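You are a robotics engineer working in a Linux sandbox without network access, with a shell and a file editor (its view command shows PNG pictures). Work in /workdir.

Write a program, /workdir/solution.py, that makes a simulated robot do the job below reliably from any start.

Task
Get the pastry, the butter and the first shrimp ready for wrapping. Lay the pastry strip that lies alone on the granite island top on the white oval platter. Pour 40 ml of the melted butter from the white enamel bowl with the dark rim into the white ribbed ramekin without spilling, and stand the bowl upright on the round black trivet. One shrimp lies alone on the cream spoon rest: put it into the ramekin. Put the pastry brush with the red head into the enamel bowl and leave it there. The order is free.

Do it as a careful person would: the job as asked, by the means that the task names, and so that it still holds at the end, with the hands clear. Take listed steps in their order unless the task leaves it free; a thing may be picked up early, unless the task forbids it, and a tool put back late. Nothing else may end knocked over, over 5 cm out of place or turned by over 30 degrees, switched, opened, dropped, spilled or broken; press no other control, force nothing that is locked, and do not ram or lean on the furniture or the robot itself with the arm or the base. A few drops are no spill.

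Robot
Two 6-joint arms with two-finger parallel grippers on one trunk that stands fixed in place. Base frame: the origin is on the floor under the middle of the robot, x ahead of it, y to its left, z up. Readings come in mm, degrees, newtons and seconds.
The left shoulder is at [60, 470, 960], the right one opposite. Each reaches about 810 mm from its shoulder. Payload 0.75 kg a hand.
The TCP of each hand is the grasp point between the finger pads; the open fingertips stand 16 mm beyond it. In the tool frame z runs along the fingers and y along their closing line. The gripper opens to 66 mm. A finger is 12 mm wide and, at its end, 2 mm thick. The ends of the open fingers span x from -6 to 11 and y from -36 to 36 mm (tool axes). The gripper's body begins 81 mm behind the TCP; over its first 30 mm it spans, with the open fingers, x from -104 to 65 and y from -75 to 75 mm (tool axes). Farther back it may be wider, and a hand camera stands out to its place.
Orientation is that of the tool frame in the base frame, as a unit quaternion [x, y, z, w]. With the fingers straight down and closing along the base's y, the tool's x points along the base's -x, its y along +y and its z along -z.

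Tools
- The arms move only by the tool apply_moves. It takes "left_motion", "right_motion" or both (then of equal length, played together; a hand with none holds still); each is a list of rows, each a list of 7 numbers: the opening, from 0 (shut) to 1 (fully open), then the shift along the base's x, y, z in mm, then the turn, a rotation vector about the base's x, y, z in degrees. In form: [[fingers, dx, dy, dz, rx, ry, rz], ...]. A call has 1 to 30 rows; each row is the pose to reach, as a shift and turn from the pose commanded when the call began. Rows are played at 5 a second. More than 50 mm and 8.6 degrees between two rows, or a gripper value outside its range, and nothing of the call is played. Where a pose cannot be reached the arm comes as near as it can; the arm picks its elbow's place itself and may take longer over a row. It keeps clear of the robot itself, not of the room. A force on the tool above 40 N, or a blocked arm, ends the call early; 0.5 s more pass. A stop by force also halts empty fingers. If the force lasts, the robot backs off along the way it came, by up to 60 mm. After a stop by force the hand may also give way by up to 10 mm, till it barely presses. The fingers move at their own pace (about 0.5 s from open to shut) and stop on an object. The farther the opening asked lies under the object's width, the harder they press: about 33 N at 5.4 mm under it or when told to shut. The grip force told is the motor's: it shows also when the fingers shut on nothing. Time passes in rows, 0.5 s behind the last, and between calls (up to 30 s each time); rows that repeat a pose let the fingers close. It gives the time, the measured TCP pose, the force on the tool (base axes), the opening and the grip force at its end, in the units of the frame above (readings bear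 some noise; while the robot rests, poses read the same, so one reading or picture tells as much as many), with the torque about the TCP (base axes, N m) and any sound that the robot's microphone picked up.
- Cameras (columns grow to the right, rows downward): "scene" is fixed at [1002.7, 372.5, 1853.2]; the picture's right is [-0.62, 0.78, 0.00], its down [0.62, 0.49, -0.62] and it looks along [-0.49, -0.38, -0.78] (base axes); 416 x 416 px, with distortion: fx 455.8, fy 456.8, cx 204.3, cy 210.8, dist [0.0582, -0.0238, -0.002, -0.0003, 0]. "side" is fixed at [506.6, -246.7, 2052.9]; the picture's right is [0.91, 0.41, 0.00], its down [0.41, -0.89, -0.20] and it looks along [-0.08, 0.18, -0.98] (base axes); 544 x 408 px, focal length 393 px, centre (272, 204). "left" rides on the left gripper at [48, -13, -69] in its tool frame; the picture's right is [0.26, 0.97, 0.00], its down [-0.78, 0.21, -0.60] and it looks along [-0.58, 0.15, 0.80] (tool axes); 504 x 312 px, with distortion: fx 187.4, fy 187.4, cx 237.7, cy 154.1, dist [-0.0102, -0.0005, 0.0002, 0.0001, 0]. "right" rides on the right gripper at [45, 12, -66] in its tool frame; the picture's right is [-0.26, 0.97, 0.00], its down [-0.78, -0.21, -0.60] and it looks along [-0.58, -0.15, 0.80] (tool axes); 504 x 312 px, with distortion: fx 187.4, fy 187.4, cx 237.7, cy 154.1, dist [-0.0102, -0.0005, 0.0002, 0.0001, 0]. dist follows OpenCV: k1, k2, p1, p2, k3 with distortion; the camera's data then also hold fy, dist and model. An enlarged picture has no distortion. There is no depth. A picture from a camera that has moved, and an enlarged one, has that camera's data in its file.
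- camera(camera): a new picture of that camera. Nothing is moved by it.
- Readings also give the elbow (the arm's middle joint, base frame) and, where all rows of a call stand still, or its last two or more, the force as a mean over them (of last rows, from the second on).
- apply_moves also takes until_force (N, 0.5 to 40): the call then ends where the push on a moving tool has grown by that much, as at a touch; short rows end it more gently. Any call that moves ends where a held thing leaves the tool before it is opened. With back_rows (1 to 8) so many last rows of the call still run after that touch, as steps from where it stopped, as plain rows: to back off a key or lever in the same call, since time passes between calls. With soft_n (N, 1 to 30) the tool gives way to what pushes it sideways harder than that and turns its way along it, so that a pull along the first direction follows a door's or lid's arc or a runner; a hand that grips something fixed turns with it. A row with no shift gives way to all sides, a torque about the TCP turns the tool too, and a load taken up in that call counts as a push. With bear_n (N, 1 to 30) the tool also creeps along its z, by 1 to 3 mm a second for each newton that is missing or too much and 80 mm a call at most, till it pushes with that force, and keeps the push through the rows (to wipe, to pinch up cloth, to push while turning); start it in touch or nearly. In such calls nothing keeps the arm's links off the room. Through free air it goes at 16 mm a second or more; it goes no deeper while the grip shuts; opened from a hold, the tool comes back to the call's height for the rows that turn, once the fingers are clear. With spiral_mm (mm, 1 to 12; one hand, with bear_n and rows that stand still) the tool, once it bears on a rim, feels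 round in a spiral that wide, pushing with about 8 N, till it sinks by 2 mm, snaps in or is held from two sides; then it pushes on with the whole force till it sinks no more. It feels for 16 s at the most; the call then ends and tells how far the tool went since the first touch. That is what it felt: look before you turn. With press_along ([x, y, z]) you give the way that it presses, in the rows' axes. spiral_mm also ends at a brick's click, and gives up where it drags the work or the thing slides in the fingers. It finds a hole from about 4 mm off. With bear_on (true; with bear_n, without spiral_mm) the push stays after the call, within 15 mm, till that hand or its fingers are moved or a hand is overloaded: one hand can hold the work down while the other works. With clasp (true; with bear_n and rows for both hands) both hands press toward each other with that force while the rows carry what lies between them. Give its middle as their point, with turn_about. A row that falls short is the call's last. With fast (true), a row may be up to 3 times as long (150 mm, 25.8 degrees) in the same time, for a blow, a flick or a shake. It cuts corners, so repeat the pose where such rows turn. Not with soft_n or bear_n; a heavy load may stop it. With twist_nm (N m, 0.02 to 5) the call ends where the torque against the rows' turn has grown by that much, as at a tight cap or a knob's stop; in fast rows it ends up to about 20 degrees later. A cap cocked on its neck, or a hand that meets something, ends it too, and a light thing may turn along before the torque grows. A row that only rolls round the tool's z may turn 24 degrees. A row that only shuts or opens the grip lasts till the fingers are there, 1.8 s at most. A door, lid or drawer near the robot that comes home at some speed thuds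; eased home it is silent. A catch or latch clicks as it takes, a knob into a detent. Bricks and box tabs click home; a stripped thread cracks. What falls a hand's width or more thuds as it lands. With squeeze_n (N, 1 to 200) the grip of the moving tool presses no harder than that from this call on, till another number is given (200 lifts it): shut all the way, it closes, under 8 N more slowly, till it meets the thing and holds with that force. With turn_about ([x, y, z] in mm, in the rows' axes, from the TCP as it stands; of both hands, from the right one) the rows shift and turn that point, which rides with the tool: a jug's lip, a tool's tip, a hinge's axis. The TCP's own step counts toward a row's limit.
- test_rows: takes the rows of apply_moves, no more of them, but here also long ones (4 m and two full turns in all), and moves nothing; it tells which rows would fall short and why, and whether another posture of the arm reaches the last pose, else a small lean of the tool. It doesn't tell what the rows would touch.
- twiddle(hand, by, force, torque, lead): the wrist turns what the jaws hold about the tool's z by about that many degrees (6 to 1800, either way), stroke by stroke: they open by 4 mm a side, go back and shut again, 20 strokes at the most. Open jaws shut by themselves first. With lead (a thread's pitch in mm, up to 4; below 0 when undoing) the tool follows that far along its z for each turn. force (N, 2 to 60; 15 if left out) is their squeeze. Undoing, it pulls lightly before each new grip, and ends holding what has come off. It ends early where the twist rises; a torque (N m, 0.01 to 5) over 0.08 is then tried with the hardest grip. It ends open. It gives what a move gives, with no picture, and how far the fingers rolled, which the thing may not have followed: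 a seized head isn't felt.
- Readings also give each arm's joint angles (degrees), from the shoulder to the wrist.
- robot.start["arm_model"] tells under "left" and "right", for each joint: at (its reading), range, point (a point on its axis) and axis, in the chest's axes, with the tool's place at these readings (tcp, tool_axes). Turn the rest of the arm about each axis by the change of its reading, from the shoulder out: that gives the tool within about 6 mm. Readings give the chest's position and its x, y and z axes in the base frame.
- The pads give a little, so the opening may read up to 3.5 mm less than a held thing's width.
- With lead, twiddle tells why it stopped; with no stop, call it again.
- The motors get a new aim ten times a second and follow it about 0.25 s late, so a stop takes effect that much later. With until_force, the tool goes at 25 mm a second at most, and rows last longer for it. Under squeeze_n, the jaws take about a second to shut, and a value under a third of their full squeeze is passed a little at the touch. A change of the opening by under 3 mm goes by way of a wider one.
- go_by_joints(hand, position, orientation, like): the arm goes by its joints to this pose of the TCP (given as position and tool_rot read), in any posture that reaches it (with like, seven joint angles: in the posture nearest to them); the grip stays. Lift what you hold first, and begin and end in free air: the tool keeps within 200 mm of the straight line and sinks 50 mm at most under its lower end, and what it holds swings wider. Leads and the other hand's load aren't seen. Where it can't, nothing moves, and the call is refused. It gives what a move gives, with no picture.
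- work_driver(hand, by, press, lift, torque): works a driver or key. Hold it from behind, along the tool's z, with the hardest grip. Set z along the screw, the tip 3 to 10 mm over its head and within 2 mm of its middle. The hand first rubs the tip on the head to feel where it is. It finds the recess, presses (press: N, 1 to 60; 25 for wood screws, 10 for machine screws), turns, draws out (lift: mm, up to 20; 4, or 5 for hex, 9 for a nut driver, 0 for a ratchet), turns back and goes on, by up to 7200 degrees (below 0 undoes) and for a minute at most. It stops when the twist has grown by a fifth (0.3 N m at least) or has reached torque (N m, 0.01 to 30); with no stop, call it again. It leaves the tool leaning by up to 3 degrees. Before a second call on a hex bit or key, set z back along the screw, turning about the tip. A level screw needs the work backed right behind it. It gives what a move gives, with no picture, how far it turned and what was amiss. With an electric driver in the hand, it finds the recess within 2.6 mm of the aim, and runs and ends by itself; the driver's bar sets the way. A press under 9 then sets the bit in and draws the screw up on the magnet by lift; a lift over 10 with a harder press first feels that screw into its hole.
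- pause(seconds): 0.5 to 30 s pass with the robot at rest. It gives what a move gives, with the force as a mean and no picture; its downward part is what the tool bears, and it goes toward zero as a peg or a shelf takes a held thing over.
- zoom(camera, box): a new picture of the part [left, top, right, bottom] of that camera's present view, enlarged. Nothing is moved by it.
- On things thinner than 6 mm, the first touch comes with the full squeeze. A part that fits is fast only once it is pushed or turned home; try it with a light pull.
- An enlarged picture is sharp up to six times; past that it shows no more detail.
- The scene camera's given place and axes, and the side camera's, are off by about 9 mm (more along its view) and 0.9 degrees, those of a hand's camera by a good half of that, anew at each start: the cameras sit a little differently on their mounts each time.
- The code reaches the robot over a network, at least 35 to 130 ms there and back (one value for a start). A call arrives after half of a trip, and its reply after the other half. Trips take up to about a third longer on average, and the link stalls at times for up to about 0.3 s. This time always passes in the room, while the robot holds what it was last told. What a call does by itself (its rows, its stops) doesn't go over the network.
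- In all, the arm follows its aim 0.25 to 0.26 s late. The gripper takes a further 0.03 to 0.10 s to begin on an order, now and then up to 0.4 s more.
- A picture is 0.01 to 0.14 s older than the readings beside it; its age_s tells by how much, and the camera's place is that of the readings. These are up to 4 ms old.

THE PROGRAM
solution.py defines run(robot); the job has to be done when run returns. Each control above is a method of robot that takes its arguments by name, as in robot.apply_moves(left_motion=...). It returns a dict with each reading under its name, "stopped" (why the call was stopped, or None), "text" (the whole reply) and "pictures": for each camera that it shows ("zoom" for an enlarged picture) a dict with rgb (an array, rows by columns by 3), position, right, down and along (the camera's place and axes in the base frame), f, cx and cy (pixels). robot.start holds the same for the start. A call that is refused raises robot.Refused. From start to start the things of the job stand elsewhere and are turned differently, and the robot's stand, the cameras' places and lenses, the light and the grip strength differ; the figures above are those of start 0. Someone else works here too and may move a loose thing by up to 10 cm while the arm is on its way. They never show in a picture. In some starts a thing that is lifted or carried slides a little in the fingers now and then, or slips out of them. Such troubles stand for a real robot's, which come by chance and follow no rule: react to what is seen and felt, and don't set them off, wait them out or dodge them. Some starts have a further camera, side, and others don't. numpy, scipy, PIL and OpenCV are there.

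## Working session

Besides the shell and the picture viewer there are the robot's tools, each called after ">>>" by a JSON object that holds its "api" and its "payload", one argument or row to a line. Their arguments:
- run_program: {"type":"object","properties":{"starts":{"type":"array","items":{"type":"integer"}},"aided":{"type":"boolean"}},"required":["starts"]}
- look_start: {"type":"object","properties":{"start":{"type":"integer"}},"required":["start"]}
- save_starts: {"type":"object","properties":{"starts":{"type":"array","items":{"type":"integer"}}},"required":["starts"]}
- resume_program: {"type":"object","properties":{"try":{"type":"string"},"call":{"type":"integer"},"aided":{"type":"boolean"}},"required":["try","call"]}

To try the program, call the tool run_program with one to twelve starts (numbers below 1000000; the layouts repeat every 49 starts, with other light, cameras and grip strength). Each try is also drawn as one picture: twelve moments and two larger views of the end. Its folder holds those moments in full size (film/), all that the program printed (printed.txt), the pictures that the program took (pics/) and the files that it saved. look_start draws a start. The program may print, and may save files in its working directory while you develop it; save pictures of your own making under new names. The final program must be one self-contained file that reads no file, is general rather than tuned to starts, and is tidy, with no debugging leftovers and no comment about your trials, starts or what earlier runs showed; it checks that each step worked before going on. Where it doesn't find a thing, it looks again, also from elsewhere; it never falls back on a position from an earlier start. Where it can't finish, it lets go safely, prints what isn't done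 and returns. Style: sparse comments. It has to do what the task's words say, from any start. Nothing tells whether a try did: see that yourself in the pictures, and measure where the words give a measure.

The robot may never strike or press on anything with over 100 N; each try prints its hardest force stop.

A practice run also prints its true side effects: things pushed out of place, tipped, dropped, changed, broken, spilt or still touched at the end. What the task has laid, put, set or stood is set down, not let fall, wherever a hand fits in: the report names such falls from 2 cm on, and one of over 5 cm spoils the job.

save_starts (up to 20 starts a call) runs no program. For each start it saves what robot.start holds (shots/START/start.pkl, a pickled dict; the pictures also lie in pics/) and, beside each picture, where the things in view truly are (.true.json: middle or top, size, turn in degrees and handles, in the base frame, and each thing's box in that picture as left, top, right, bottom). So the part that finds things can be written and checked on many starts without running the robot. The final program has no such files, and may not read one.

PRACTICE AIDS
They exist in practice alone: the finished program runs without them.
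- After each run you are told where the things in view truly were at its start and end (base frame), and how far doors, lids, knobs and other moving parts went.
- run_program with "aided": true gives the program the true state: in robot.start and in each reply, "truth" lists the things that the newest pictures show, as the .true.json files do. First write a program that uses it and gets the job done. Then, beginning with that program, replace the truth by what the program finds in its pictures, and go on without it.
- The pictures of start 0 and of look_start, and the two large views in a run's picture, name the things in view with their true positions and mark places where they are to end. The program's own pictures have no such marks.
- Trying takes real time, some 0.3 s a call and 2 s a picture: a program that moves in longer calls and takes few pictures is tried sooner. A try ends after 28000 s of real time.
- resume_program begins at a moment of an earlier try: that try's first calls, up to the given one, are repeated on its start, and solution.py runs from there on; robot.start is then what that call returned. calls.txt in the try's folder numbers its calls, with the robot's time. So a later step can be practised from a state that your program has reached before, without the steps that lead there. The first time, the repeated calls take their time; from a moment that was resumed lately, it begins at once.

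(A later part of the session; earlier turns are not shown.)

```bash
cd /workdir && cat src/f_rig.py src/g_plan.py dev/common.py
```

```text
# ---------------------------------------------------------------- motion

FULL_OPENING = 66.0
SLACK = np.array([0.09, 0.13, 0.13, 0.25, 0.2, 0.3])  # a joint does not turn back for less


class Stopped(Exception):
    """A move ended early."""


class Rig:
    """The robot with its two arms and its cameras."""

    def __init__(self, robot):
        self.robot, self.reply = robot, robot.start
        self.first = {name: View(picture, name) for name, picture in robot.start["pictures"].items()}
        self.fixed = [name for name in self.first if name not in HANDS]
        self.calibration = Calibration(self.fixed)
        self.arms = {hand: Arm(self, hand) for hand in HANDS}

    def wait(self, seconds):
        self.reply = self.robot.pause(seconds=seconds)

    def play(self, aims, **options):
        """Plays one row for each set of commanded joint angles."""
        count = max(len(a) for a in aims.values())
        for first in range(0, count, 30):
            motions, index = {}, np.arange(first, min(first + 30, count))
            for arm, q in aims.items():
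                arm.aim = q[min(index[-1], len(q) - 1)]
                T, T0 = forward(arm.hand, q[np.minimum(index, len(q) - 1)]), arm.commanded
                motions[arm.hand + "_motion"] = np.c_[np.full(len(T), arm.opening), T[:, :3, 3] - T0[:3, 3],
                                                      turn_between(T0[:3, :3], T[:, :3, :3])].tolist()
                arm.commanded = T[-1]
            self.reply = self.robot.apply_moves(**motions, **options)
            reason = self.reply["stopped"]
            if reason:
                for arm in aims:
                    arm.jump(arm.q + arm.lag(arm.q).mean(0))
                raise Stopped(reason)

    def camera(self, name):
        """Where a camera is now, as a view without a new picture."""
        view = copy.copy(self.first[name])
        if name in HANDS:
            view.q, view.told = self.arms[name].q, self.arms[name].told @ self.arms[name].mount
        view.T = self.calibration.camera_pose(view)
        return view

    def snap(self, name, box=None):
        if box is None:
            view = View(self.robot.camera(camera=name)["pictures"][name], name)
        else:
            view = View(self.robot.zoom(camera=name, box=[int(v) for v in box])["pictures"]["zoom"], name)
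        view.q = self.arms[name].q if name in HANDS else None
        view.T = self.calibration.camera_pose(view)
        return view

    def look(self, name, point, radius):
        """An enlarged picture of the surroundings of a point, if that camera sees it."""
        view = self.camera(name)
        u, size = view.project(point), view.pixel_size(point)
        if size <= 0 or (u < 5).any() or (u > view.size - 5).any():
            return None
        half = max(radius / size, 20)
        return self.snap(name, [*np.maximum(u - half, 0), *np.minimum(u + half, view.size)])


class Arm:
    """One arm. Its soft joints trail their aim, by an amount that depends on the way they turn."""

    def __init__(self, rig, hand):
        self.rig, self.hand = rig, hand
        self.opening, self.squeeze = 1.0, 200
        self.aim, self.commanded = self.q, self.told
        self.mount = np.linalg.inv(self.told) @ rig.first[hand].told
        self.way, self.bias = np.zeros(6, int), np.zeros((2, 6))

    @property
    def q(self):
        return np.delete(self.rig.reply[self.hand + "_joint angles"], 2) * MIRROR[self.hand]

    @property
    def told(self):
        reply = self.rig.reply
        return pose(reply[self.hand + "_position"], Rotation.from_quat(reply[self.hand + "_tool_rot"]).as_matrix())

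    @property
    def tool(self):
        return self.rig.calibration.correction(self.hand, self.q) @ self.told

    @property
    def width(self):
        return self.rig.reply[self.hand + "_gripper_width"]

    def joints(self, T):
        return inverse(self.hand, T) - self.rig.calibration.zero[self.hand]

    def lag(self, q):
        """Aim less reading, for joints that turn down (first row) and up (second row)."""
        reach = np.hypot(*(skeleton(self.hand, q)[1] - SHOULDER[self.hand])[:2])
        return self.bias + [[-0.15, 0.3 - 0.0061 * reach, -0.9, -0.3, -0.45, -0.3], [0.15, -0.55, 0.1, 0.3, 0.1, 0.3]]

    def jump(self, q):
        T = forward(self.hand, q)
        self.rig.reply = self.rig.robot.go_by_joints(
            hand=self.hand, position=T[:3, 3].tolist(), orientation=Rotation.from_matrix(T[:3, :3]).as_quat().tolist(),
            like=np.insert(q * MIRROR[self.hand], 2, 0).tolist())
        self.aim, self.commanded = np.array(q, float), T

    def between(self, q0, q1, step=45.0):
        """Rows along the straight line in joint space, none longer than step."""
        for count in itertools.count(1):
            q = np.linspace(q0, q1, count + 1)
            T = forward(self.hand, q)
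            if (np.linalg.norm(np.diff(T[:, :3, 3], axis=0), axis=1).max() < step and
                    np.linalg.norm(turn_between(T[:-1, :3, :3], T[1:, :3, :3]), axis=1).max() < min(8.2, step / 3)):
                return q[1:]

    def aims(self, path, hold=0):
        """The aims that make the readings follow a path of joint angles."""
        at, aims = self.q, [self.aim]
        for q in path:
            moves = abs(q - at) > np.where((q > at) == self.way, 0.06, SLACK)
            way = np.where(moves, q > at, self.way).astype(int)
            lag = self.lag(q)[way, range(6)]
            if (way != self.way)[:3].any() and abs(q - at).max() < 4:
                aims.extend(self.between(aims[-1], np.where(moves, at + lag, aims[-1])))
            aims.extend(self.between(aims[-1], np.where(moves, q + lag, aims[-1])))
            at, self.way = np.where(moves, q, at), way
        return np.array(aims[1:] + aims[-1:] * hold)

    def follow(self, path, hold=2, learn=0.7):
        """Plays a path of joint angles and learns from the lag at its end."""
        aims = self.aims(path, hold)
        moved = abs(aims - self.aim).max(0) > 0
        self.rig.play({self: aims}, squeeze_n=self.squeeze)
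        error = self.aim - self.q - self.lag(self.q)[self.way, range(6)]
        self.bias[self.way, range(6)] += learn * np.clip(error, -1.5, 1.5) * moved

    def settle(self, T, tolerance=1.5, tries=3):
        for _ in range(tries):
            if gap(self.tool, T) < tolerance:
                break
            self.follow([self.joints(T)], hold=1)
        return gap(self.tool, T)

    def trace(self, poses, tolerance=None, rows=8):
        """Follows a list of tool poses, taking readings every few rows."""
        path = self.joints(np.asarray(poses))
        for part in np.array_split(path, -(-len(path) // rows)):
            self.follow(part)
        if tolerance:
            self.settle(poses[-1], tolerance)

    def glide(self, T, step=8.0, tolerance=None, rows=8):
        """A straight move of the tool."""
        self.trace(line(self.tool, T, step), tolerance, rows)

    def raised(self, q, height):
        """The joint angles after the shoulder alone has lifted the hand by that much."""
        reach = np.hypot(*(forward(self.hand, q)[:3, 3] - SHOULDER[self.hand])[:2])
        return q - [0, np.degrees(height / reach), 0, 0, 0, 0]

    def move(self, q, step=35.0, **options):
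        self.follow(self.between(self.q, q, step), **options)

    def lower(self, q, step=3.0):
        """Lets the shoulder down to its angle in q, or till the hand meets something. True if it got there."""
        aim = self.q
        while self.q[1] < q[1] - 0.08:
            aim[1] = min(self.raised(aim, -step)[1], max(q[1], aim[1] + 0.12))
            self.follow([aim], hold=1, learn=0)
            if self.q[1] < self.raised(aim, 4)[1]:
                return False
        return True

    def set_fingers(self, width, squeeze=None):
        self.opening, self.squeeze = width / FULL_OPENING, squeeze or self.squeeze
        self.rig.play({self: np.array([self.aim] * 3)}, squeeze_n=self.squeeze)


def gap(T0, T1):
    """How far two poses lie apart; a degree counts as 1.5 mm."""
    return np.hypot(np.linalg.norm(T0[:3, 3] - T1[:3, 3]), 1.5 * np.linalg.norm(turn_between(T0[:3, :3], T1[:3, :3])))


def line(T0, T1, step):
    angle = np.linalg.norm(turn_between(T0[:3, :3], T1[:3, :3]))
    count = int(max(np.linalg.norm(T1[:3, 3] - T0[:3, 3]), 3 * angle) / step) + 1
    return blend(T0, T1, np.arange(1, count + 1) / count)


# ---------------------------------------------------------------- planning

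PARK = np.array([-20.0, -15, 90, 0, 100, 0])


def ease(hand, T):
    """How far poses are from the joints' limits and from a stretched elbow."""
    q = inverse(hand, T)
    return np.minimum(3 * joint_room(q), q[..., 2] - 25)


def hand_clearance(hand, T, width, places, skip=()):
    """The gripper's distance from the things; the fingertips may come down to the top."""
    points = carry(T, np.r_[hand_points(width), HAND_CAMERA[hand]])
    body = points[..., -len(HAND_BODY) - len(HAND_CAMERA[hand]):, 2].min(-1) - TOP
    return np.minimum(clearance(points, places, skip), body)


BOWL_SKIN = SHAPES["bowl"][0].skin()
BOWL_FLOOR = 975.0


def bowl_grip(slant, side, depth=16.0):
    """The tool's pose in the bowl's frame when it pinches the wall at bearing 0."""
    wall = spin(1, BOWL_FLARE)
    return pose([BOWL_RIM - 2, 0, BOWL_HEIGHT] - depth * wall[:, 2], wall @ spin(0, slant) @ spin(1, 180) @ spin(2, 90 * side))


def bowl_pose(rim_centre, yaw, way, tilt):
    """The bowl at carrying height, tipped toward the bearing way."""
    R = spin(2, way) @ spin(1, tilt) @ spin(2, yaw - way)
    p = rim_centre - BOWL_HEIGHT * R[..., 2]
    p[..., 2] = BOWL_FLOOR - (R[..., 2, :] @ BOWL_SKIN.T).min(-1)
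    return pose(p, R)


def pouring(ramekin, yaw, way, tilt):
    back = 16 + BOWL_RIM * np.cos(np.radians(tilt))
    return bowl_pose(ramekin - np.asarray(back)[..., None] * heading(way), yaw, way, tilt)


def combinations(*values):
    return [a.ravel() for a in np.meshgrid(*values, indexing="ij")]


def pinches(point, along, skews, banks):
    """Tool poses with the fingertips' middle at the point, closing across the bearing along; and their faults."""
    skew, bank, lean, flip = combinations(skews, banks, np.arange(-64.0, 65, 4), [0.0, 180])
    T = pose(point, spin(2, along + skew) @ spin(0, bank) @ attitude(0, lean, flip)) @ pose([-2.5, 0, -16])
    return T, (skew / 15) ** 2 + (bank / 15) ** 2

import pickle,time
def tiles(rig,cam,mmpx=1.3):
    v=rig.first[cam]
    g=Grid((250,-660),(781,521),20).at(TOP).reshape(-1,3)
    u=v.project(g); u=u[((u>0)&(u<v.size)).all(1)]
    k=np.clip(v.pixel_size(np.array([520,-50,TOP]))/mmpx,1,6)
    lo,hi=u.min(0),u.max(0); n=np.ceil((hi-lo)/v.size*k).astype(int); out=[]
    for ij in np.ndindex(*n):
        a=lo+(hi-lo)/n*ij; b=a+(hi-lo)/n
        if ((u>=a)&(u<=b)).all(1).sum()<15: continue
        out.append(rig.snap(cam,[*np.maximum(a-2,0),*np.minimum(b+2,v.size)]))
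    return out
def plain(o):
    if isinstance(o,View): return dict(o.__dict__,_view=1)
    if isinstance(o,dict): return {k:plain(v) for k,v in o.items()}
    if isinstance(o,(list,tuple)): return [plain(v) for v in o]
    return o
def begin(robot):
    np.set_printoptions(linewidth=200,suppress=True,precision=2)
    rig=Rig(robot); D={'truth':robot.start['truth'],'log':[],'views':{},'shots':[]}
    for h,a in rig.arms.items(): a.jump(PARK*MIRROR[h])
    fixed={c:tiles(rig,c) for c in rig.fixed}
    for P,lean,yaw,roll in [((420,-460,1120),0,0,0),((470,-400,1080),25,60,70),((520,-300,1100),15,0,110),((640,-250,1110),45,0,150),((560,-420,1090),30,-50,0),((380,-330,1090),5,0,-70),((450,-190,1110),10,0,-20)]:
        q=inverse('right',pose(P,attitude(bearing(np.array(P)-SHOULDER['right'])+yaw,lean,roll)))
        rig.play({a:np.r_[a.between(a.aim,q*MIRROR[h]),[q*MIRROR[h]]] for h,a in rig.arms.items()})
        for h in HANDS: D['shots'].append(rig.snap(h))
    print(rig.calibration.fit(fixed,D['shots']),rig.reply['t'])
    D['fixed']=fixed; D['cal']=(rig.calibration.mount,rig.calibration.zero)
    play=rig.play
    def logged(aims,**kw):
        try: play(aims,**kw)
        finally:
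            for a in aims: D['log'].append((rig.reply['t'],a.hand,a.aim.copy(),a.q,a.way.copy(),a.tool,a.width,rig.reply[a.hand+'_ft_force'],rig.reply[a.hand+'_moment']))
            if 'short' in rig.reply['text'] or 'sound' in rig.reply['text'] or 'heard' in rig.reply['text']: print([l for l in rig.reply['text'].split('\n') if 'short' in l or 'sound' in l or 'heard' in l])
    rig.play=logged
    return rig,D,truth_places({t['name']:t for t in robot.start['truth']})
def save(D): pickle.dump(plain(D),open('data.pkl','wb'))
def err(arm,T,tag=''):
    M=arm.tool; print(f"{tag:10s} t={arm.rig.reply['t']:.1f} err",M[:3,3]-T[:3,3],turn_between(T[:3,:3],M[:3,:3]),'e',arm.aim-arm.q,'w',arm.width,'F',arm.rig.reply[arm.hand+'_ft_force'],'q',np.round(arm.q))
def travel(arm,T): arm.follow(arm.between(arm.q,arm.joints(T),35))
def viewpoint(arm,point,az,elev,dist,off=12):
    T=pose(np.zeros(3),attitude(az+180,90-elev-off,0)); eye=point+dist*(heading(az)*np.cos(np.radians(elev))+UP*np.sin(np.radians(elev)))
    T[:3,3]=eye-T[:3,:3]@arm.mount[:3,3]; return T
```

```bash
cd /workdir && for f in dev/x2.py dev/x3.py dev/x4.py dev/truthworld.py dev/lib.py dev/ds.py dev/fake.py dev/t15.py; do echo "#### $f"; cat $f; done
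```

```text
#### dev/x2.py
def run(robot):
    rig,D,P=begin(robot)
    try: work(robot,rig,D,P)
    finally: save(D)
def work(robot,rig,D,P):
    R,L=rig.arms['right'],rig.arms['left']
    rm=P['ramekin'][:3,3]
    def shots(tag,pt,r,cams=None):
        for c in cams or rig.fixed:
            v=rig.look(c,pt,r)
            if v: D['views'].setdefault(tag,[]).append(v)
    slant,way,phi=40,150,120
    best=[]
    for side in(-1,1):
        G=bowl_grip(slant,side); yaw=np.arange(200,300,5.); B=P['bowl']@pose(np.zeros(3),spin(2,yaw))
        e=np.minimum(ease('right',B@G),50)+np.minimum(hand_clearance('right',B@G,30,P),8)*3-abs(yaw-way-phi)*0.05
        Tp=pouring(rm,way+phi,way,np.array([40.,55,65]))@G
        print(side,e.max(),yaw[e.argmax()],ease('right',Tp),hand_clearance('right',Tp,4,P,['bowl']),hand_clearance('right',B@G,30,P)[e.argmax()])
        best.append((min(e.max(),ease('right',Tp).min(),hand_clearance('right',Tp,4,P,['bowl']).min()*3),side,yaw[e.argmax()]))
    _,side,yaw=max(best); G=bowl_grip(slant,side); B=P['bowl']@pose(np.zeros(3),spin(2,yaw)); T=B@G; D['G']=G
    V=viewpoint(L,rm+[0,0,25],125,42,210); print('view',inverse('left',V),hand_clearance('left',V,66,P))
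    travel(L,shifted(V,[0,0,40])); L.glide(V); err(L,V,'view')
    shots('empty',rm+[0,0,25],55,rig.fixed+['left']); shots('bowl0',B[:3,3]+[0,0,50],100)
    up=B[:3,:3]@spin(1,BOWL_FLARE)[:,2]
    R.set_fingers(30)
    travel(R,shifted(T,up*90)); err(R,shifted(T,up*90),'over')
    R.glide(shifted(T,up*42),tolerance=1.5); err(R,shifted(T,up*42),'pre')
    R.glide(T,step=5,tolerance=1.2,rows=4); err(R,T,'at')
    shots('at',T[:3,3],110); D['views']['at'].append(rig.snap('right'))
    R.set_fingers(0,200); err(R,T,'shut'); print(rig.reply['text'])
    shots('shut',T[:3,3],110); D['views']['shut'].append(rig.snap('right'))
    R.load=2.5,(np.linalg.inv(G)@[0,0,25,1])[:3]
    for dz in(10,20,35,61):
        R.glide(shifted(T,[0,0,dz]),step=5); err(R,shifted(T,[0,0,dz]),'lift')
    R.settle(shifted(T,[0,0,61])); err(R,shifted(T,[0,0,61]),'lifted')
    shots('lifted',B[:3,3]+[0,0,110],110); D['views']['lifted'].append(rig.snap('right')); D['lifted']=R.tool
    print([t for t in rig.robot.camera(camera='side')['truth'] if 'bowl' in t['name']])
    s=np.linspace(0,1,25)[1:]; end=pouring(rm,way+phi,way,np.array(36.)); c1=carry(end,np.array([[0,0,BOWL_HEIGHT]]))[0]; c0=B[:3,3]
    path=bowl_pose(c0+s[:,None]*(c1-c0),yaw+s*(way+phi-yaw),way,36*s)@G
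    print(ease('right',path))
    R.trace(path,tolerance=1.2); err(R,path[-1],'carried'); D['pour']=[]
    for tilt in [36,40,43,46,48,50,52,54,56,58,60,62]:
        Tp=pouring(rm,way+phi,way,np.array(float(tilt)))@G
        R.glide(Tp,step=3,tolerance=1.2); rig.wait(1.0); err(R,Tp,f'tilt{tilt}')
        shots(f'tilt{tilt}',rm+[0,0,25],55,['left'])
        if tilt in(36,50,56,62): shots(f'tilt{tilt}',rm+[0,0,70],140); D['views'][f'tilt{tilt}'].append(rig.snap('right'))
        r=rig.robot.camera(camera='side'); D['pour'].append((tilt,R.tool,r['truth'])); print([t for t in r['truth'] if 'bowl' in t['name'] or 'ramekin' in t['name']])
    Tp=pouring(rm,way+phi,way,np.array(40.))@G; R.glide(Tp,step=5); rig.wait(1.0)
    c0=carry(Tp@np.linalg.inv(G),np.array([[0,0,BOWL_HEIGHT]]))[0]; c1=P['trivet'][:3,3]
    path=bowl_pose(c0+s[:,None]*(c1-c0),way+phi+s*(250-way-phi),way,40*(1-s))@G
    print(ease('right',path))
    R.trace(path,tolerance=1.2); err(R,path[-1],'trivet')
    for dz in(-25,-35,-40,-43,-46,-49):
        Tq=shifted(path[-1],[0,0,dz]); R.glide(Tq,step=4); err(R,Tq,'down')
    shots('down',c1+[0,0,60],130)
    R.load=0,np.zeros(3); R.set_fingers(30); err(R,Tq,'open')
    R.glide(shifted(Tq,(Tq@np.linalg.inv(G))[:3,:3]@spin(1,BOWL_FLARE)[:,2]*70)); R.follow(R.between(R.q,PARK+[0,15,-10,0,0,0]))
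    shots('full',rm+[0,0,25],55,rig.fixed+['left']); shots('bowl1',c1+[0,0,68],100)
#### dev/x3.py
def run(robot):
    rig,D,P=begin(robot)
    try: work(robot,rig,D,P)
    finally: save(D)
def work(robot,rig,D,P):
    R,L=rig.arms['right'],rig.arms['left']
    rm=P['ramekin'][:3,3]
    def shots(tag,pt,r,cams=None,name=None):
        for c in cams or rig.fixed:
            v=rig.look(c,pt,r) if c in rig.fixed else rig.snap(c)
            if v: D['views'].setdefault(tag,[]).append(v)
        if name: print(tag,[t for t in robot.camera(camera='side')['truth'] if name in t['name']])
    def descend(arm,T,tag):
        q=arm.joints(T); arm.move(arm.raised(q,110)); arm.move(arm.raised(q,35),15)
        H=forward(arm.hand,arm.raised(q,35)+rig.calibration.zero[arm.hand]); arm.settle(H); err(arm,H,tag+' pre')
        arm.move(arm.raised(q,8),6); ok=arm.lower(q); err(arm,T,tag+f' {ok}')
    def park(a): a.move(a.raised(a.q,100),15); a.move(PARK*MIRROR[a.hand])
    R.move(PARK)
    # strip
    sp=P['strip']; ax=unit(sp[-1]-sp[0]); c=sp[4]; g=c-55*ax; g[2]=TOP+3
    T,f=pinches(g,bearing(ax),[0.],[0.]); sc=np.minimum(ease('left',T),40)/5+np.minimum(hand_clearance('left',T,50,P),6)+4*-T[:,2,2]
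    T=T[sc.argmax()]; T[2,3]+=TOP+1.5-carry(T,hand_points(50))[:,2].min(); print('strip',T[:3,2],hand_clearance('left',T,50,P))
    L.set_fingers(50); descend(L,T,'strip'); shots('strip at',g,130,rig.fixed+['left'])
    L.set_fingers(0,4); err(L,T,'shut'); print(rig.reply['left_grasp_force'])
    T1=shifted(T,-50*ax+[0,0,3]); L.glide(T1,step=6); err(L,T1,'drag'); shots('drag',c-50*ax,140,None,'strip')
    for h in(25,60,110):
        L.glide(shifted(T1,[0,0,h]),step=8); err(L,shifted(T1,[0,0,h]),'lift'); shots(f'lift{h}',c-50*ax+[0,0,h/2],140,rig.fixed+['left'],'strip')
    tgt=pose(P['platter'][:3,3]+[0,0,5.5+6],spin(2,-85-bearing(ax)))@pose(-c)@T; print(ease('left',tgt),hand_clearance('left',tgt,40,P))
    q=L.joints(tgt); L.move(L.raised(q,110),20); shots('over',tgt[:3,3]+[0,-50,50],160)
    for h in(60,30,10):
        L.move(L.raised(q,h),8); shots(f'down{h}',tgt[:3,3]+[0,-50,20],160,['scene'])
    print(L.lower(q)); err(L,tgt,'laid'); L.set_fingers(48); park(L); shots('laid',P['platter'][:3,3],170,None,'strip')
    # shrimp
    sp=P['shrimp']; tang=bearing(np.gradient(sp,axis=0)); best=[]
    for hand in HANDS:
      for i in range(1,7):
        T,f=pinches(sp[i],tang[i],np.arange(-32,33,8.),np.arange(-24,25,8.))
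        e=ease(hand,T); ok=e>8; T,f,e=T[ok],f[ok],e[ok]
        if not len(T): continue
        for dz in(-5,-3,-1,1):
            T2=shifted(T,[0,0,dz]); c=hand_clearance(hand,T2,30,P,['bowl'] if hand=='left' else [])
            sc=np.where(c<0,-99,np.minimum(c,3)+np.minimum(e,25)/5-f*.6-dz*.7-0.15*(i-2.5)**2); j=sc.argmax(); best.append((sc[j],hand,i,dz,c[j],e[j],f[j],T2[j]))
    b=max(best,key=lambda b:b[0]); print(b); hand,T=b[1],b[-1]; A=rig.arms[hand]
    A.set_fingers(30); descend(A,T,'shrimp'); shots('shrimp at',sp[3],70,rig.fixed+[hand],'shrimp')
    A.set_fingers(0,5); err(A,T,'shut'); shots('shrimp shut',sp[3],70,rig.fixed+[hand],'shrimp'); held=carry(np.linalg.inv(A.tool),sp)
    A.move(A.raised(A.q,70),8); err(A,T,'lifted'); shots('shrimp up',A.tool[:3,3],70,rig.fixed+[hand],'shrimp')
    yaw,pitch,drop=combinations(np.arange(-60,61,10.),np.arange(0,41,5.),[0,5,10,15,20,25,30.])
    az=bearing(T[:3,2]); Rm=spin(2,az+yaw)@spin(1,pitch)@spin(2,-az)@T[:3,:3]; pts=held@np.swapaxes(Rm,1,2)
    p=rm-(pts.max(1)+pts.min(1))/2; p[:,2]=922.5+9+drop-pts[:,:,2].min(1); Tp=pose(p,Rm)
    c=hand_clearance(hand,Tp,30,P); e=ease(hand,Tp); sc=np.where(c<1,-99,np.minimum(c,4))+np.minimum(e,25)/5-drop/5-pitch/20-abs(yaw)/100; j=sc.argmax(); print(yaw[j],pitch[j],drop[j],c[j],e[j])
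    descend(A,Tp[j],'put'); shots('put',rm+[0,0,40],80,None,'shrimp'); A.set_fingers(min(A.width+10,34)); park(A); shots('put2',rm+[0,0,40],70,None,'shrimp')
    # brush
    B=P['brush']; g=carry(B,np.array([[-58,0,2.]]))[0]
    T,f=pinches(g,bearing(B[:3,0]),[-10,0,10.],[-15,0,15.]); f=f+3*(1+T[:,2,2]); T[:,2,3]+=TOP+1.5-carry(T,hand_points(44))[:,:,2].min(1)
    s0=np.minimum(ease('right',T),30)/5+np.minimum(hand_clearance('right',T,44,P,['brush']),8)-f; k=np.argsort(-s0)[:40]; T,s0=T[k],s0[k]
    beta=np.arange(0,360,15.); Bp=P['bowl']@pose(np.zeros(3),spin(2,beta))@pose([30,0,6],spin(1,34))@pose([-103,0,0])
    Tp=Bp[None]@(np.linalg.inv(B)@T)[:,None]; sc=s0[:,None]+np.minimum(ease('right',Tp),30)/5+np.minimum(hand_clearance('right',Tp,36,P,['brush']),8)
    i,j=np.unravel_index(sc.argmax(),sc.shape); print('brush',s0[i],sc[i,j],beta[j],T[i,:3,2],Tp[i,j,:3,2])
    R.set_fingers(44); descend(R,T[i],'brush'); shots('brush at',g,130,rig.fixed+['right'])
    R.set_fingers(0,200); err(R,T[i],'shut'); R.move(R.raised(R.q,150),15); shots('brush up',R.tool[:3,3],170,rig.fixed+['right'],'brush')
    descend(R,Tp[i,j],'brush in'); shots('brush in',P['bowl'][:3,3]+[0,0,60],140,None,'brush'); R.set_fingers(36); shots('brush let',P['bowl'][:3,3]+[0,0,60],140,None,'brush'); park(R)
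    shots('end',P['bowl'][:3,3]+[0,0,60],140,None,'brush')
#### dev/x4.py
def run(robot):
    rig,D,P=begin(robot)
    try:
        for h,a in rig.arms.items(): a.jump(PARK*MIRROR[h])
        D['fixed2']={c:tiles(rig,c) for c in rig.fixed}
        for tag,pt,r in [('shrimp',P['shrimp'][3],70),('ramekin',P['ramekin'][:3,3]+[0,0,30],60),('bowl',P['bowl'][:3,3]+[0,0,50],100)]:
            D['views'][tag]=[v for v in (rig.look(c,pt,r) for c in rig.fixed) if v]
        if 'side' in rig.fixed and abs(P['ramekin'][0,3]-500)<2:
            R=rig.arms['right']; D['carve']=[]
            for w,lean,az,roll in [(66,0,40,0),(66,0,40,60),(66,0,40,120),(66,45,40,120),(66,78,65,135),(66,78,65,90),(66,78,65,45),(66,78,65,0),(30,78,65,-15),(30,78,65,-45),(30,78,65,-90),(30,50,40,-90),(30,60,-10,-90),(30,60,-10,-45),(30,60,-10,0),(30,60,-10,50),(30,30,40,50),(30,60,110,50),(30,60,110,0),(30,60,110,-60)]:
                Rm=attitude(az,lean,roll); T=pose(np.array([520,-230,1170])+100*Rm[:,2],Rm)
                q=inverse('right',T)
                if joint_room(q)<0: print('skip',lean,az,roll,q); continue
                R.opening=w/66; R.follow(R.between(R.q,q),hold=3)
                vs=[rig.look(c,T[:3,3]-100*Rm[:,2],190) for c in rig.fixed]
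                D['carve'].append(dict(w=R.width,q=R.q,T=R.tool,views=vs))
    finally: save(D)
#### dev/truthworld.py
def truth_places(TR):
    P={}
    c=lambda n: np.array(TR[n]['centre'],float)
    for k,n in [('bowl','white enamel bowl'),('ramekin','ramekin'),('trivet','trivet'),('platter','serving platter'),('brush','pastry brush')]:
        if n in TR: P[k]=pose([*c(n)[:2],TOP],spin(2,TR[n]['yaw'] if k in('platter','brush') else 0))
    s=c('peeled shrimp')
    P['rest']=pose([s[0]+3.5,s[1]-1,936.5],spin(1,-17))
    P['board']=pose([s[0]+101,s[1]-130,TOP])
    P['shrimp']=s+np.array([(-26,-14,-3),(-14,-16,0),(-2,-14,2),(9,-6,4),(13,6,3),(11,19,3),(3,30,3)])
    k=c('kataifi pastry strip')
    P['strip']=np.linspace(k+[-106,20,0.5],k+[104,-15,0.5],9)
    return P
#### dev/lib.py
import glob,sys,pickle,time,os
sys.path.insert(0,'/workdir')
from mont import mont
for _f in sorted(glob.glob('/workdir/src/[a-y]_*.py')): exec(compile(open(_f).read(),_f,'exec'))
np.set_printoptions(linewidth=200,suppress=True,precision=2)
def qof(rd,h): return np.delete(rd[h+'_joint angles'],2)*MIRROR[h]
def told(rd,h): return pose(rd[h+'_position'],Rotation.from_quat(rd[h+'_tool_rot']).as_matrix())
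def unplain(o):
    if isinstance(o,dict):
        if '_view' in o:
            v=View.__new__(View); v.__dict__.update(o); return v
        return {k:unplain(v) for k,v in o.items()}
    if isinstance(o,list): return [unplain(v) for v in o]
    return o
def load(run,name='data.pkl'): return unplain(pickle.load(open(f'/workdir/runs/{run}/{name}','rb')))
def gridpic(v,c,half,z,res=0.25,step=10,marks=()):
    g=Grid(np.array(c[:2])-half,np.array(c[:2])+half,res); im=g.mosaic(v if isinstance(v,list) else [v],z)[0][:,:,::-1].copy()
    hx,hy=np.broadcast_to(half,2)
    for t in range(-300,301,step):
        i=int((t+hx)/res); j=int((t+hy)/res)
        if 0<=i<im.shape[0]: im[i,::3]=(255,0,0); cv2.putText(im,str(t),(0,i),0,0.35,(0,255,0))
        if 0<=j<im.shape[1]: im[::3,j]=(255,0,0); cv2.putText(im,str(t),(j,10),0,0.35,(0,255,0))
    for m in marks:
        for p in np.atleast_2d(m):
            s=on_plane((v[0] if isinstance(v,list) else v).T,(v[0] if isinstance(v,list) else v).rays(p[None]),z)[0]; cv2.circle(im,(int((s[1]-g.low[1])/res),int((s[0]-g.low[0])/res)),1,(0,0,255),-1)
    return im
def over(v,pts,k=1.0,gam=0.8):
    im=cv2.resize((255*(v.rgb[:,:,::-1]/255.)**gam).astype(np.uint8),None,fx=k,fy=k,interpolation=cv2.INTER_CUBIC)
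    for n,P in enumerate(pts):
        for u in v.project(np.atleast_2d(P)):
            if abs(u).max()<1e4: cv2.circle(im,(int((u[0]+.5)*k),int((u[1]+.5)*k)),1,[(0,0,255),(0,255,0),(255,0,0),(255,0,255),(0,255,255)][n%5],-1)
    return im
#### dev/ds.py
from lib import *
exec(open('/workdir/dev/truthworld.py').read())
def fix(v):
    if not hasattr(v,'hidden'): v.hidden=np.zeros(v.rgb.shape[:2],np.uint8); v.colours=None
    return v
def start_set(run):
    D=load(run); P=truth_places({t['name']:t for t in D['truth']})
    for vs in list(D['fixed2'].values())+list(D['views'].values()):
        for v in vs:
            fix(v)
            for h in HANDS: v.hide(h,forward(h,PARK*MIRROR[h]+[0,1.4,.4,0,0,0]),66)
    for v in D['shots']:
        fix(v).hide(v.name,forward(v.name,v.q+D['cal'][1][v.name]),66)
    return D,P
RUNS=sorted(os.path.basename(r) for r in glob.glob('/workdir/runs/011_*'))
def overl(v,O,T,k=1): 
    im=over(v,[carry(T,O.points)],k); m=cv2.resize(v.hidden,im.shape[1::-1],interpolation=cv2.INTER_NEAREST)>0; im[m,0]=120; return im
#### dev/fake.py
# kinematic stand-in for the robot, to catch plain errors before a run
from lib import *
import json
from tools_tab import truth
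class Fake:
    class Refused(Exception): pass
    def __init__(s,n):
        s.start=pickle.load(open(f'/workdir/shots/{n}/start.pkl','rb')); s.start['truth']=list(truth(n).values())
        s.T={h:told(s.start,h) for h in HANDS}; s.t=0; s.w={h:66. for h in HANDS}; s.calls=0
    def rep(s,**k):
        r=dict(s.start); r.update(t=s.t,stopped=None,text='',**k); s.calls+=1
        for h in HANDS:
            q=inverse(h,s.T[h]); q=q-np.array([0,-1.4,-.4,0,-.17,0]); T=forward(h,q)
            r[h+'_position']=T[:3,3]; r[h+'_tool_rot']=Rotation.from_matrix(T[:3,:3]).as_quat(); r[h+'_joint angles']=np.insert(q*MIRROR[h],2,0); r[h+'_gripper_width']=s.w[h]
        return r
    def go_by_joints(s,hand,position,orientation,like): s.T[hand]=pose(position,Rotation.from_quat(orientation).as_matrix()); s.t+=2; return s.rep()
    def apply_moves(s,**k):
        for h in HANDS:
            if h+'_motion' in k:
                m=np.array(k[h+'_motion']); assert 1<=len(m)<=30
                a=np.r_[np.zeros((1,7)),m]; assert np.linalg.norm(np.diff(a[:,1:4],axis=0),axis=1).max()<50
                Rr=turn(a[:,4:]); assert np.linalg.norm(turn_between(Rr[:-1],Rr[1:]),axis=1).max()<8.6
                s.T[h]=pose(s.T[h][:3,3]+m[-1,1:4],turn(m[-1,4:])@s.T[h][:3,:3]); s.w[h]=max(m[-1,0]*66,5); n=len(m)
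        s.t+=n*.2+.6; return s.rep()
    def pause(s,seconds): s.t+=seconds; return s.rep()
    def camera(s,camera): return s.rep()
    def zoom(s,camera,box): return s.rep(pictures={'zoom':s.start['pictures'][camera]})
if __name__=='__main__':
    ns={}; exec(compile(open('/workdir/solution.py').read(),'solution','exec'),ns); ns['Calibration'].fit=lambda *a:0; os.chdir('/tmp')
    f=Fake(int(sys.argv[1])); ns['run'](f); print(f.t,f.calls)
#### dev/t15.py
from ds import *
names=sys.argv[2].split(',')
for run in RUNS:
    D,P=start_set(run); views={'scene':D['fixed2']['scene'],'side':D['fixed2']['side'],'hands':D['shots'],'sh':D['fixed2']['scene']+D['shots']}[sys.argv[1]]
    W=pickle.load(open(f'/workdir/runs/{run}/W.pkl','rb')); s0=P['shrimp'][3]-[9,-6,4]
    P['rest']=pose([s0[0]+4.8,s0[1]-1.2,TOP]); P['shrimp']=pose(s0); o=run[-3:]
    for n in names:
        t=time.time()
        if n=='shrimp': F=OUTLINES[n].find(views,W@P['rest']@DISH_SEAT@pose([0,0,-3.5]),(20,20))
        else: F=OUTLINES[n].find(views,pose([490,-100,TOP]),(320,540))
        T,s,c=F[0]; T=np.linalg.inv(W)@T
        d=T[:3,3]-P[n][:3,3]; dy=wrap(bearing(T[:3,0])-bearing(P[n][:3,0]))
        o+=f' |{n[:4]} {d[0]:5.1f} {d[1]:5.1f} {dy:4.0f} s{s:.2f}/{c:.1f} {max([f[1] for f in F if np.linalg.norm(f[0][:3,3]-F[0][0][:3,3])>8]+[0]):.2f} {time.time()-t:.0f}s'
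    print(o,flush=True)
```

```bash
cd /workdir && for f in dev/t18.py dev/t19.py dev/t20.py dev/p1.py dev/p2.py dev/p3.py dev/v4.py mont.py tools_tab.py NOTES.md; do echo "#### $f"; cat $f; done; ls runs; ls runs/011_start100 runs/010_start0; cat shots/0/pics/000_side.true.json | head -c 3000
```

```text
#### dev/t18.py
from ds import *
ims=[]
for run in ['009_start5','009_start0']:
    D=load(run); P=truth_places({t['name']:t for t in D['truth']}); O=OUTLINES['ramekin']
    for tag in ['empty','tilt48','tilt50','tilt52','tilt54','tilt58','full']:
        v=fix([v for v in D['views'][tag] if v.name=='left'][0])
        T=O.refine([v],O.find([v],P['ramekin'],(12,12))[0][0],[5,5,1.5,0,0,0]); az=bearing(T[:3,3]-v.eye)
        a=az+np.arange(-80,80,0.6); z=np.arange(52,0,-0.2)
        p=carry(T,39*heading(a)[None]+z[:,None,None]*UP); im=v.sample(p)[0][:,:,::-1].copy(); im=np.uint8(255*(im/255)**0.6)
        for t in range(0,52,5): i=int((52-t)/.2)-1; im[i,::6]=(255,0,0); cv2.putText(im,str(t),(0,i),0,0.35,(0,255,0))
        ims.append(im); print(run,tag,T[:3,3],O.support([v],T))
mont(ims,'/tmp/a.png',5,scale=1.2)
#### dev/t19.py
from ds import *
def circle(views,c,z0,r0,col,reach=4,freez=True):
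    x=np.array([0,0,z0,r0],float)
    for it in range(4):
        O=Outline([edges(ring(x[3],x[2],90),col)]); T=pose(c+[x[0],x[1],0])
        idx,pl,off=map(np.concatenate,zip(*(O.nearest_edges(v,T,reach if it<2 else 2) for v in views)))
        d=heading(np.arange(90)*4.)[idx]
        f=lambda x:np.r_[(pl*(c+x[:3]+x[3]*d)).sum(1)-off,x[0]*3,x[1]*3]
        x=least_squares(f,x,loss='cauchy').x
    return x,len(idx),np.median(abs(f(x)))
YEL=np.array([-2.0,0,8])
for run in RUNS:
    D,P=start_set(run); views=D['views']['bowl']+D['shots']; W=pickle.load(open(f'/workdir/runs/{run}/W.pkl','rb'))
    T=OUTLINES['bowl'].refine(views,W@P['bowl'],[5,5,5,0,0,0]); c=np.r_[T[:2,3],TOP]
    T2=OUTLINES['ramekin'].refine(D['views']['ramekin']+D['shots'],W@P['ramekin'],[5,5,5,0,0,0]); c2=np.r_[T2[:2,3],TOP]
    print(run[-3:],'rim z',(T[2,3]-TOP).round(1),circle(views,c,21,55,YEL),'| ram z',(T2[2,3]-TOP).round(1),circle(D['views']['ramekin'],c2,9,37,np.array([12.,0,0]),3))
for run in ['009_start5','009_start0','009_start8']:
    D=load(run); P=truth_places({t['name']:t for t in D['truth']})
    for tag,B,z,r in(('bowl0',P['bowl'],21,55),('bowl1',shifted(P['trivet'],[0,0,18]),9,46)):
        vs=[fix(v) for v in D['views'][tag]]; T=OUTLINES['bowl'].find(vs,B,(30,30))[0][0]; print(run,tag,T[:3,3]-B[:3,3],circle(vs,T[:3,3],z,r,YEL))
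    vs=[fix(v) for v in D['views']['full']]; T=OUTLINES['ramekin'].find(vs,P['ramekin'],(20,20))[0][0]; print('  full',circle(vs,T[:3,3],27,38,np.array([-5.0,0,8]),3))
    vs=[fix(v) for v in D['views']['empty']]; T=OUTLINES['ramekin'].find(vs,P['ramekin'],(20,20))[0][0]; print('  empty',circle(vs,T[:3,3],9,38,np.array([12.,0,0]),3))
#### dev/t20.py
from ds import *
im=np.full((900,1500,3),255,np.uint8)
for n,run in enumerate(['009_start5','009_start0','009_start8']):
    D=load(run); P=truth_places({t['name']:t for t in D['truth']}); O=OUTLINES['ramekin']
    v=fix([v for v in D['views']['empty'] if v.name=='left'][0]); T0=O.find([v],P['ramekin'],(12,12))[0][0]; lv=[]
    for m,tag in enumerate(['empty']+[k for k in D['views'] if k.startswith('tilt')]+['full']):
        v=fix([v for v in D['views'][tag] if v.name=='left'][0])
        T=O.refine([v],T0,[2,2,.5,0,0,0]); az=bearing(T[:3,3]-v.eye)
        z=np.arange(38,3,-0.2); t,sh=v.tints(carry(T,38*heading(az+np.arange(-60,61,2.))[None]+z[:,None,None]*UP))
        p=np.median(t@[-0.2,-1.3,1],1); p-=np.median(p[:25])
        cv2.polylines(im,[np.c_[500*n+50+np.clip(p,-.1,.5)*800,900-z*22].astype(np.int32)],False,[(255,0,0),(0,150,0),(0,0,255)][m%3])
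        lv.append([z[np.argmax(p>th)] if (p>th).any() else 0 for th in(0.04,0.07,0.1)])
    print(np.array(lv).T)
    for zz in range(5,40,5): cv2.putText(im,str(zz),(500*n,900-zz*22),0,0.5,(0,0,0)); im[900-zz*22,::5]=0
    for k in range(5): im[::5,500*n+50+80*k]=0
    # bowl in hand
    tr={f'tilt{t}':(T,[x for x in tt if 'bowl' in x['name'] and 'enamel' in x['name']][0]) for t,T,tt in D['pour']}
    for tag in ['tilt36','tilt50','tilt62']:
        vs=[fix(v) for v in D['views'][tag] if v.name=='right']; T,x=tr[tag]; vs[0].hide('right',T,5); B=T@np.linalg.inv(D['G'])
        for use in (vs,vs+[fix(v) for v in D['views'][tag] if v.q is None]):
            for v in use[1:]: v.hide('right',T,5)
            F=OUTLINES['bowl'].refine(use,B,TILTS,(12,8,5,3,2))
            print(tag,len(use),'nominal tilt',np.degrees(np.arccos(B[2,2])).round(1),'fit',np.degrees(np.arccos(F[2,2])).round(1),'true',x['tilt'],'c nominal',carry(B,np.array([[0,0,39.]]))[0]-x['centre'],'fit',carry(F,np.array([[0,0,39.]]))[0]-x['centre'],np.round(OUTLINES['bowl'].support(use,F),2))
cv2.imwrite('/tmp/a.png',im)
#### dev/p1.py
from lib import *
from tools_tab import truth
exec(open('truthworld.py').read())
def bowl_grip(psi,flip,depth=16):
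    # tool pose in the bowl's frame, at azimuth 0
    R=spin(1,BOWL_FLARE)@spin(0,psi)@spin(1,180)@spin(2,90*flip)
    p=np.array([BOWL_RIM-1.5-depth*np.sin(np.radians(BOWL_FLARE)),0,BOWL_HEIGHT-depth*np.cos(np.radians(BOWL_FLARE))])
    return pose(p,R)
skin=SHAPES['bowl'][0].skin()
def tilted(lip,u,tilt,phi,floor=974):
    R=spin(2,u)@spin(1,tilt)
    low=(skin@spin(1,tilt).T)[:,2].min()
    p=lip-R@np.array([BOWL_RIM,0,BOWL_HEIGHT]); p[...,2]=floor-low
    return pose(p,R@spin(2,phi))
def ease(q): return np.minimum(joint_room(q)*3,q[...,2]-25)
for s in map(int,sys.argv[1:]):
    P=truth_places(truth(s)); rm=P['ramekin'][:3,3]; print(s,rm,P['bowl'][:3,3],P['trivet'][:3,3])
    res=[]
    for psi in range(-45,46,15):
      for flip in(-1,1):
        G=bowl_grip(psi,flip)
        gam=np.arange(0,360,10.); B=P['bowl']@pose(np.zeros(3),spin(2,gam))
        e0=np.minimum(ease(inverse('right',B@G)),ease(inverse('right',shifted(B,[0,0,62])@G)))
        u,phi=[a.ravel() for a in np.meshgrid(np.arange(0,360,15.),[-180,-150,-120,-90,-70,70,90,120,150])]
        e=np.min([ease(inverse('right',tilted(rm-15*heading(u),u,t,phi)@G)) for t in(38,52,66)],0)
        for ph in np.unique(phi):
            m=np.where(phi==ph)[0]; i=m[e[m].argmax()]; j=(np.minimum(e0,e[i])-abs(wrap(gam-u[i]-phi[i]))*0.02).argmax()
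            res.append((min(e[i],e0[j]),psi,flip,ph,u[i],gam[j],e[i],e0[j]))
    res=np.array(res)
    for ph in np.unique(res[:,3]):
        r=res[res[:,3]==ph]; r0=r[abs(r[:,1])<=15]; print(r[r[:,0].argmax()],r0[r0[:,0].argmax()])
#### dev/p2.py
from lib import *
from tools_tab import truth
exec(open('truthworld.py').read())
seen=set()
for s in range(49):
    P=truth_places(truth(s)); rm=P['ramekin'][:3,3]
    if tuple(rm) in seen: continue
    seen.add(tuple(rm)); P.pop('bowl'); print(s,rm)
    sp=P['shrimp']; tang=bearing(np.gradient(sp,axis=0))
    for hand in HANDS:
      out=[]
      for i in range(1,7):
        T,f=pinches(sp[i],tang[i],np.arange(-30,31,10.),[-20,-10,0,10,20.])
        T=T@pose([0,0,5])
        e=ease(hand,T); ok=e>-8; T,f,e=T[ok],f[ok],e[ok]
        if not len(T): continue
        c=hand_clearance(hand,T,30,P)
        sc=np.minimum(c,4)+np.minimum(e,25)/5-f; j=sc.argmax()
        z=T[j,:3,2]; out.append(f'{i}: {sc[j]:5.1f} c{c[j]:4.1f} e{e[j]:3.0f} f{f[j]:3.1f} L{np.degrees(np.arccos(-z[2])):3.0f} az{bearing(z):4.0f} x{T[j,2,0]:4.1f}')
      print(' ',hand[0],' | '.join(out))
#### dev/p3.py
from lib import *
from tools_tab import truth
exec(open('truthworld.py').read())
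def pin(point, along):
    skew, bank, lean = combinations(np.arange(-40,41,8.), np.arange(-32,33,8.), np.r_[-np.arange(21,67,3.),np.arange(21,67,3.)])
    out=[]
    for flip in(0,180):
        out.append(pose(point, spin(2, along + skew) @ spin(0, bank) @ attitude(0, lean, flip)) @ pose([-2.5, 0, -16]))
    return np.concatenate(out),np.tile(skew,2),np.tile(bank,2)
for s in map(int,sys.argv[1:]):
    P=truth_places(truth(s)); rm=P['ramekin'][:3,3]
    P.pop('bowl'); print(s,rm)
    sp=P['shrimp']; tang=bearing(np.gradient(sp,axis=0))
    for hand in HANDS:
      for i in range(0,7):
        T,sk,bk=pin(sp[i],tang[i])
        e=ease(hand,T); ok=e>3; T,sk,bk,e=T[ok],sk[ok],bk[ok],e[ok]
        if not len(T): continue
        res=[]
        for dz in(-5,-3,-1,1):
            T2=shifted(T,[0,0,dz]); c=hand_clearance(hand,T2,30,P)
            sc=np.where(c<0.3,-99,np.minimum(c,3)+np.minimum(e,25)/5-(sk/20)**2-(bk/20)**2-dz*.7); j=sc.argmax(); z=T[j,:3,2]
            if sc[j]>-90: res.append((sc[j],f'{hand[0]} {i}: {sc[j]:5.1f} dz{dz} c{c[j]:4.1f} e{e[j]:3.0f} sk{sk[j]} bk{bk[j]} L{np.degrees(np.arccos(-z[2])):3.0f} az{bearing(z):4.0f} x{T[j,2,0]:4.1f}'))
        if res: print('  ',max(res)[1])
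#### dev/v4.py
from lib import *
ims=[];lab=[]
for run,cond in zip(sys.argv[2::2],sys.argv[3::2]):
    D=load(run)
    for k,vs in D['views'].items():
        for v in vs:
            if eval(cond): ims.append(v.rgb[:,:,::-1]); lab.append(run[-3:]+' '+k+' '+v.name)
n=int(sys.argv[1]); W=1600//n; H=W*3//4
out=np.zeros((H*((len(ims)+n-1)//n),W*n,3),np.uint8)
for i,(im,l) in enumerate(zip(ims,lab)):
    im=cv2.resize(im,(W,int(W*im.shape[0]/im.shape[1]))); o=max(0,(im.shape[0]-H)//2); im=im[o:o+H].copy()
    cv2.putText(im,l,(2,12),0,0.5,(0,255,0)); out[i//n*H:i//n*H+im.shape[0],i%n*W:i%n*W+W]=im
cv2.imwrite('/tmp/a.png',out)
#### mont.py
import sys,cv2,numpy as np,os
def mont(ims,out,n=3,labels=None,scale=1.0):
    ims=[cv2.resize(i,None,fx=scale,fy=scale,interpolation=cv2.INTER_AREA if scale<1 else cv2.INTER_CUBIC) if scale!=1 else i.copy() for i in ims]
    ims=[cv2.cvtColor(i,cv2.COLOR_GRAY2BGR) if i.ndim==2 else i for i in ims]
    h=max(i.shape[0] for i in ims); w=max(i.shape[1] for i in ims)
    M=np.zeros((h*((len(ims)+n-1)//n),w*n,3),np.uint8)
    for k,i in enumerate(ims):
        if labels: cv2.putText(i,labels[k],(5,15),0,0.5,(0,255,0),1)
        M[k//n*h:k//n*h+i.shape[0],k%n*w:k%n*w+i.shape[1]]=i
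    cv2.imwrite(out,M)
if __name__=='__main__':
    out=sys.argv[1]; n=int(sys.argv[2]); sc=float(sys.argv[3]); fs=sys.argv[4:]
    mont([cv2.imread(f) for f in fs],out,n,[os.path.basename(f)[:-4] for f in fs],sc)
#### tools_tab.py
import json,glob,pickle,numpy as np
def truth(s):
    T={}
    for f in sorted(glob.glob(f'/workdir/shots/{s}/pics/*.true.json')):
        for t in json.load(open(f))['things']: T[t['name']]=t
    return T
if __name__=='__main__':
  for s in range(60):
    T=truth(s); d=pickle.load(open(f'shots/{s}/start.pkl','rb'))
    o=f'{s:2d} '+('S ' if 'side' in d['pictures'] else '- ')
    for n in ['kataifi pastry strip','serving platter','white enamel bowl','ramekin','trivet','peeled shrimp','pastry brush']:
        t=T.get(n)
        if t is None: o+=' None'; continue
        o+=' |'+' '.join(f'{v:4.0f}' for v in t['centre'])+(f" y{t['yaw']:4.0f}" if 'yaw' in t and n in('serving platter','pastry brush') else '')
    print(o, set(T)-set(['kataifi pastry strip','serving platter','white enamel bowl','ramekin','trivet','peeled shrimp','pastry brush']) or '')
#### NOTES.md
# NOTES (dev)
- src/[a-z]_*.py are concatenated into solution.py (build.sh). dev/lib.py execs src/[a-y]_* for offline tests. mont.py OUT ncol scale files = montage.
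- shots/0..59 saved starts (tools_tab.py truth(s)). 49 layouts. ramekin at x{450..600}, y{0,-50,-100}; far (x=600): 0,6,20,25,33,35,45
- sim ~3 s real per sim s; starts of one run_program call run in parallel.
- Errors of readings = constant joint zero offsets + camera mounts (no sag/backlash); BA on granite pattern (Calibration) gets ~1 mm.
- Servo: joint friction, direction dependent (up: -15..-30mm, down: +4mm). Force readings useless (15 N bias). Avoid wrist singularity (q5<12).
004_start3
005_start1
006_start1
007_start3
007_start5
007_start8
008_start5
008_start8
009_start0
009_start5
009_start8
010_start0
010_start4
010_start5
010_start8
011_start100
011_start102
011_start104
011_start109
011_start112
011_start118
011_start122
011_start129
011_start131
011_start138
011_start140
011_start145
runs/010_start0:
calls.txt
data.pkl
film
film.png
pics
printed.txt
solution.py

runs/011_start100:
W.pkl
calls.txt
data.pkl
film
film.png
pics
printed.txt
solution.py
{"time_s": 0.0, "things": [{"name": "kataifi pastry strip", "centre": [578.0, 101.0, 919.0], "corners": [[685.0, 102.0, 916.0], [479.0, 129.0, 915.0], [464.0, 113.0, 918.0], [680.0, 70.0, 914.0]], "top_z": 927.0, "box": [304, 164, 378, 210]}, {"name": "serving platter", "centre": [610.0, 250.0, 928.0], "size": [300.0, 207.0, 28.0], "yaw": -90.0, "tilt": 0, "foot_top_z": [914.0, 942.0], "box": [333, 103, 408, 193]}, {"name": "white enamel bowl", "centre": [661.0, -208.0, 953.0], "size": [160.0, 156.0, 78.0], "yaw": -174.0, "tilt": 0, "foot_top_z": [914.0, 992.0], "box": [298, 267, 360, 330]}, {"name": "ramekin", "centre": [600.0, 0.0, 937.0], "size": [90.0, 88.0, 46.0], "yaw": -90.0, "tilt": 0, "foot_top_z": [914.0, 960.0], "box": [319, 204, 352, 237]}, {"name": "trivet", "centre": [425.0, -72.0, 923.0], "size": [180.0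, 180.0, 18.0], "yaw": -90.0, "tilt": 0, "foot_top_z": [914.0, 932.0], "box": [238, 189, 300, 250]}, {"name": "peeled shrimp", "centre": [684.0, 33.0, 932.0], "corners": [[704.0, 47.0, 938.0], [683.0, 67.0, 932.0], [656.0, 16.0, 922.0], [677.0, 9.0, 933.0]], "top_z": 943.0, "box": [354, 207, 375, 230]}, {"name": "pastry brush", "centre": [589.0, -378.0, 920.0], "size": [206.0, 36.0, 11.0], "yaw": 171.0, "tilt": 0, "foot_top_z": [914.0, 925.0], "handles": [[627.0, -384.0, 919.0]], "box": [243, 317, 311, 368]}]}
```

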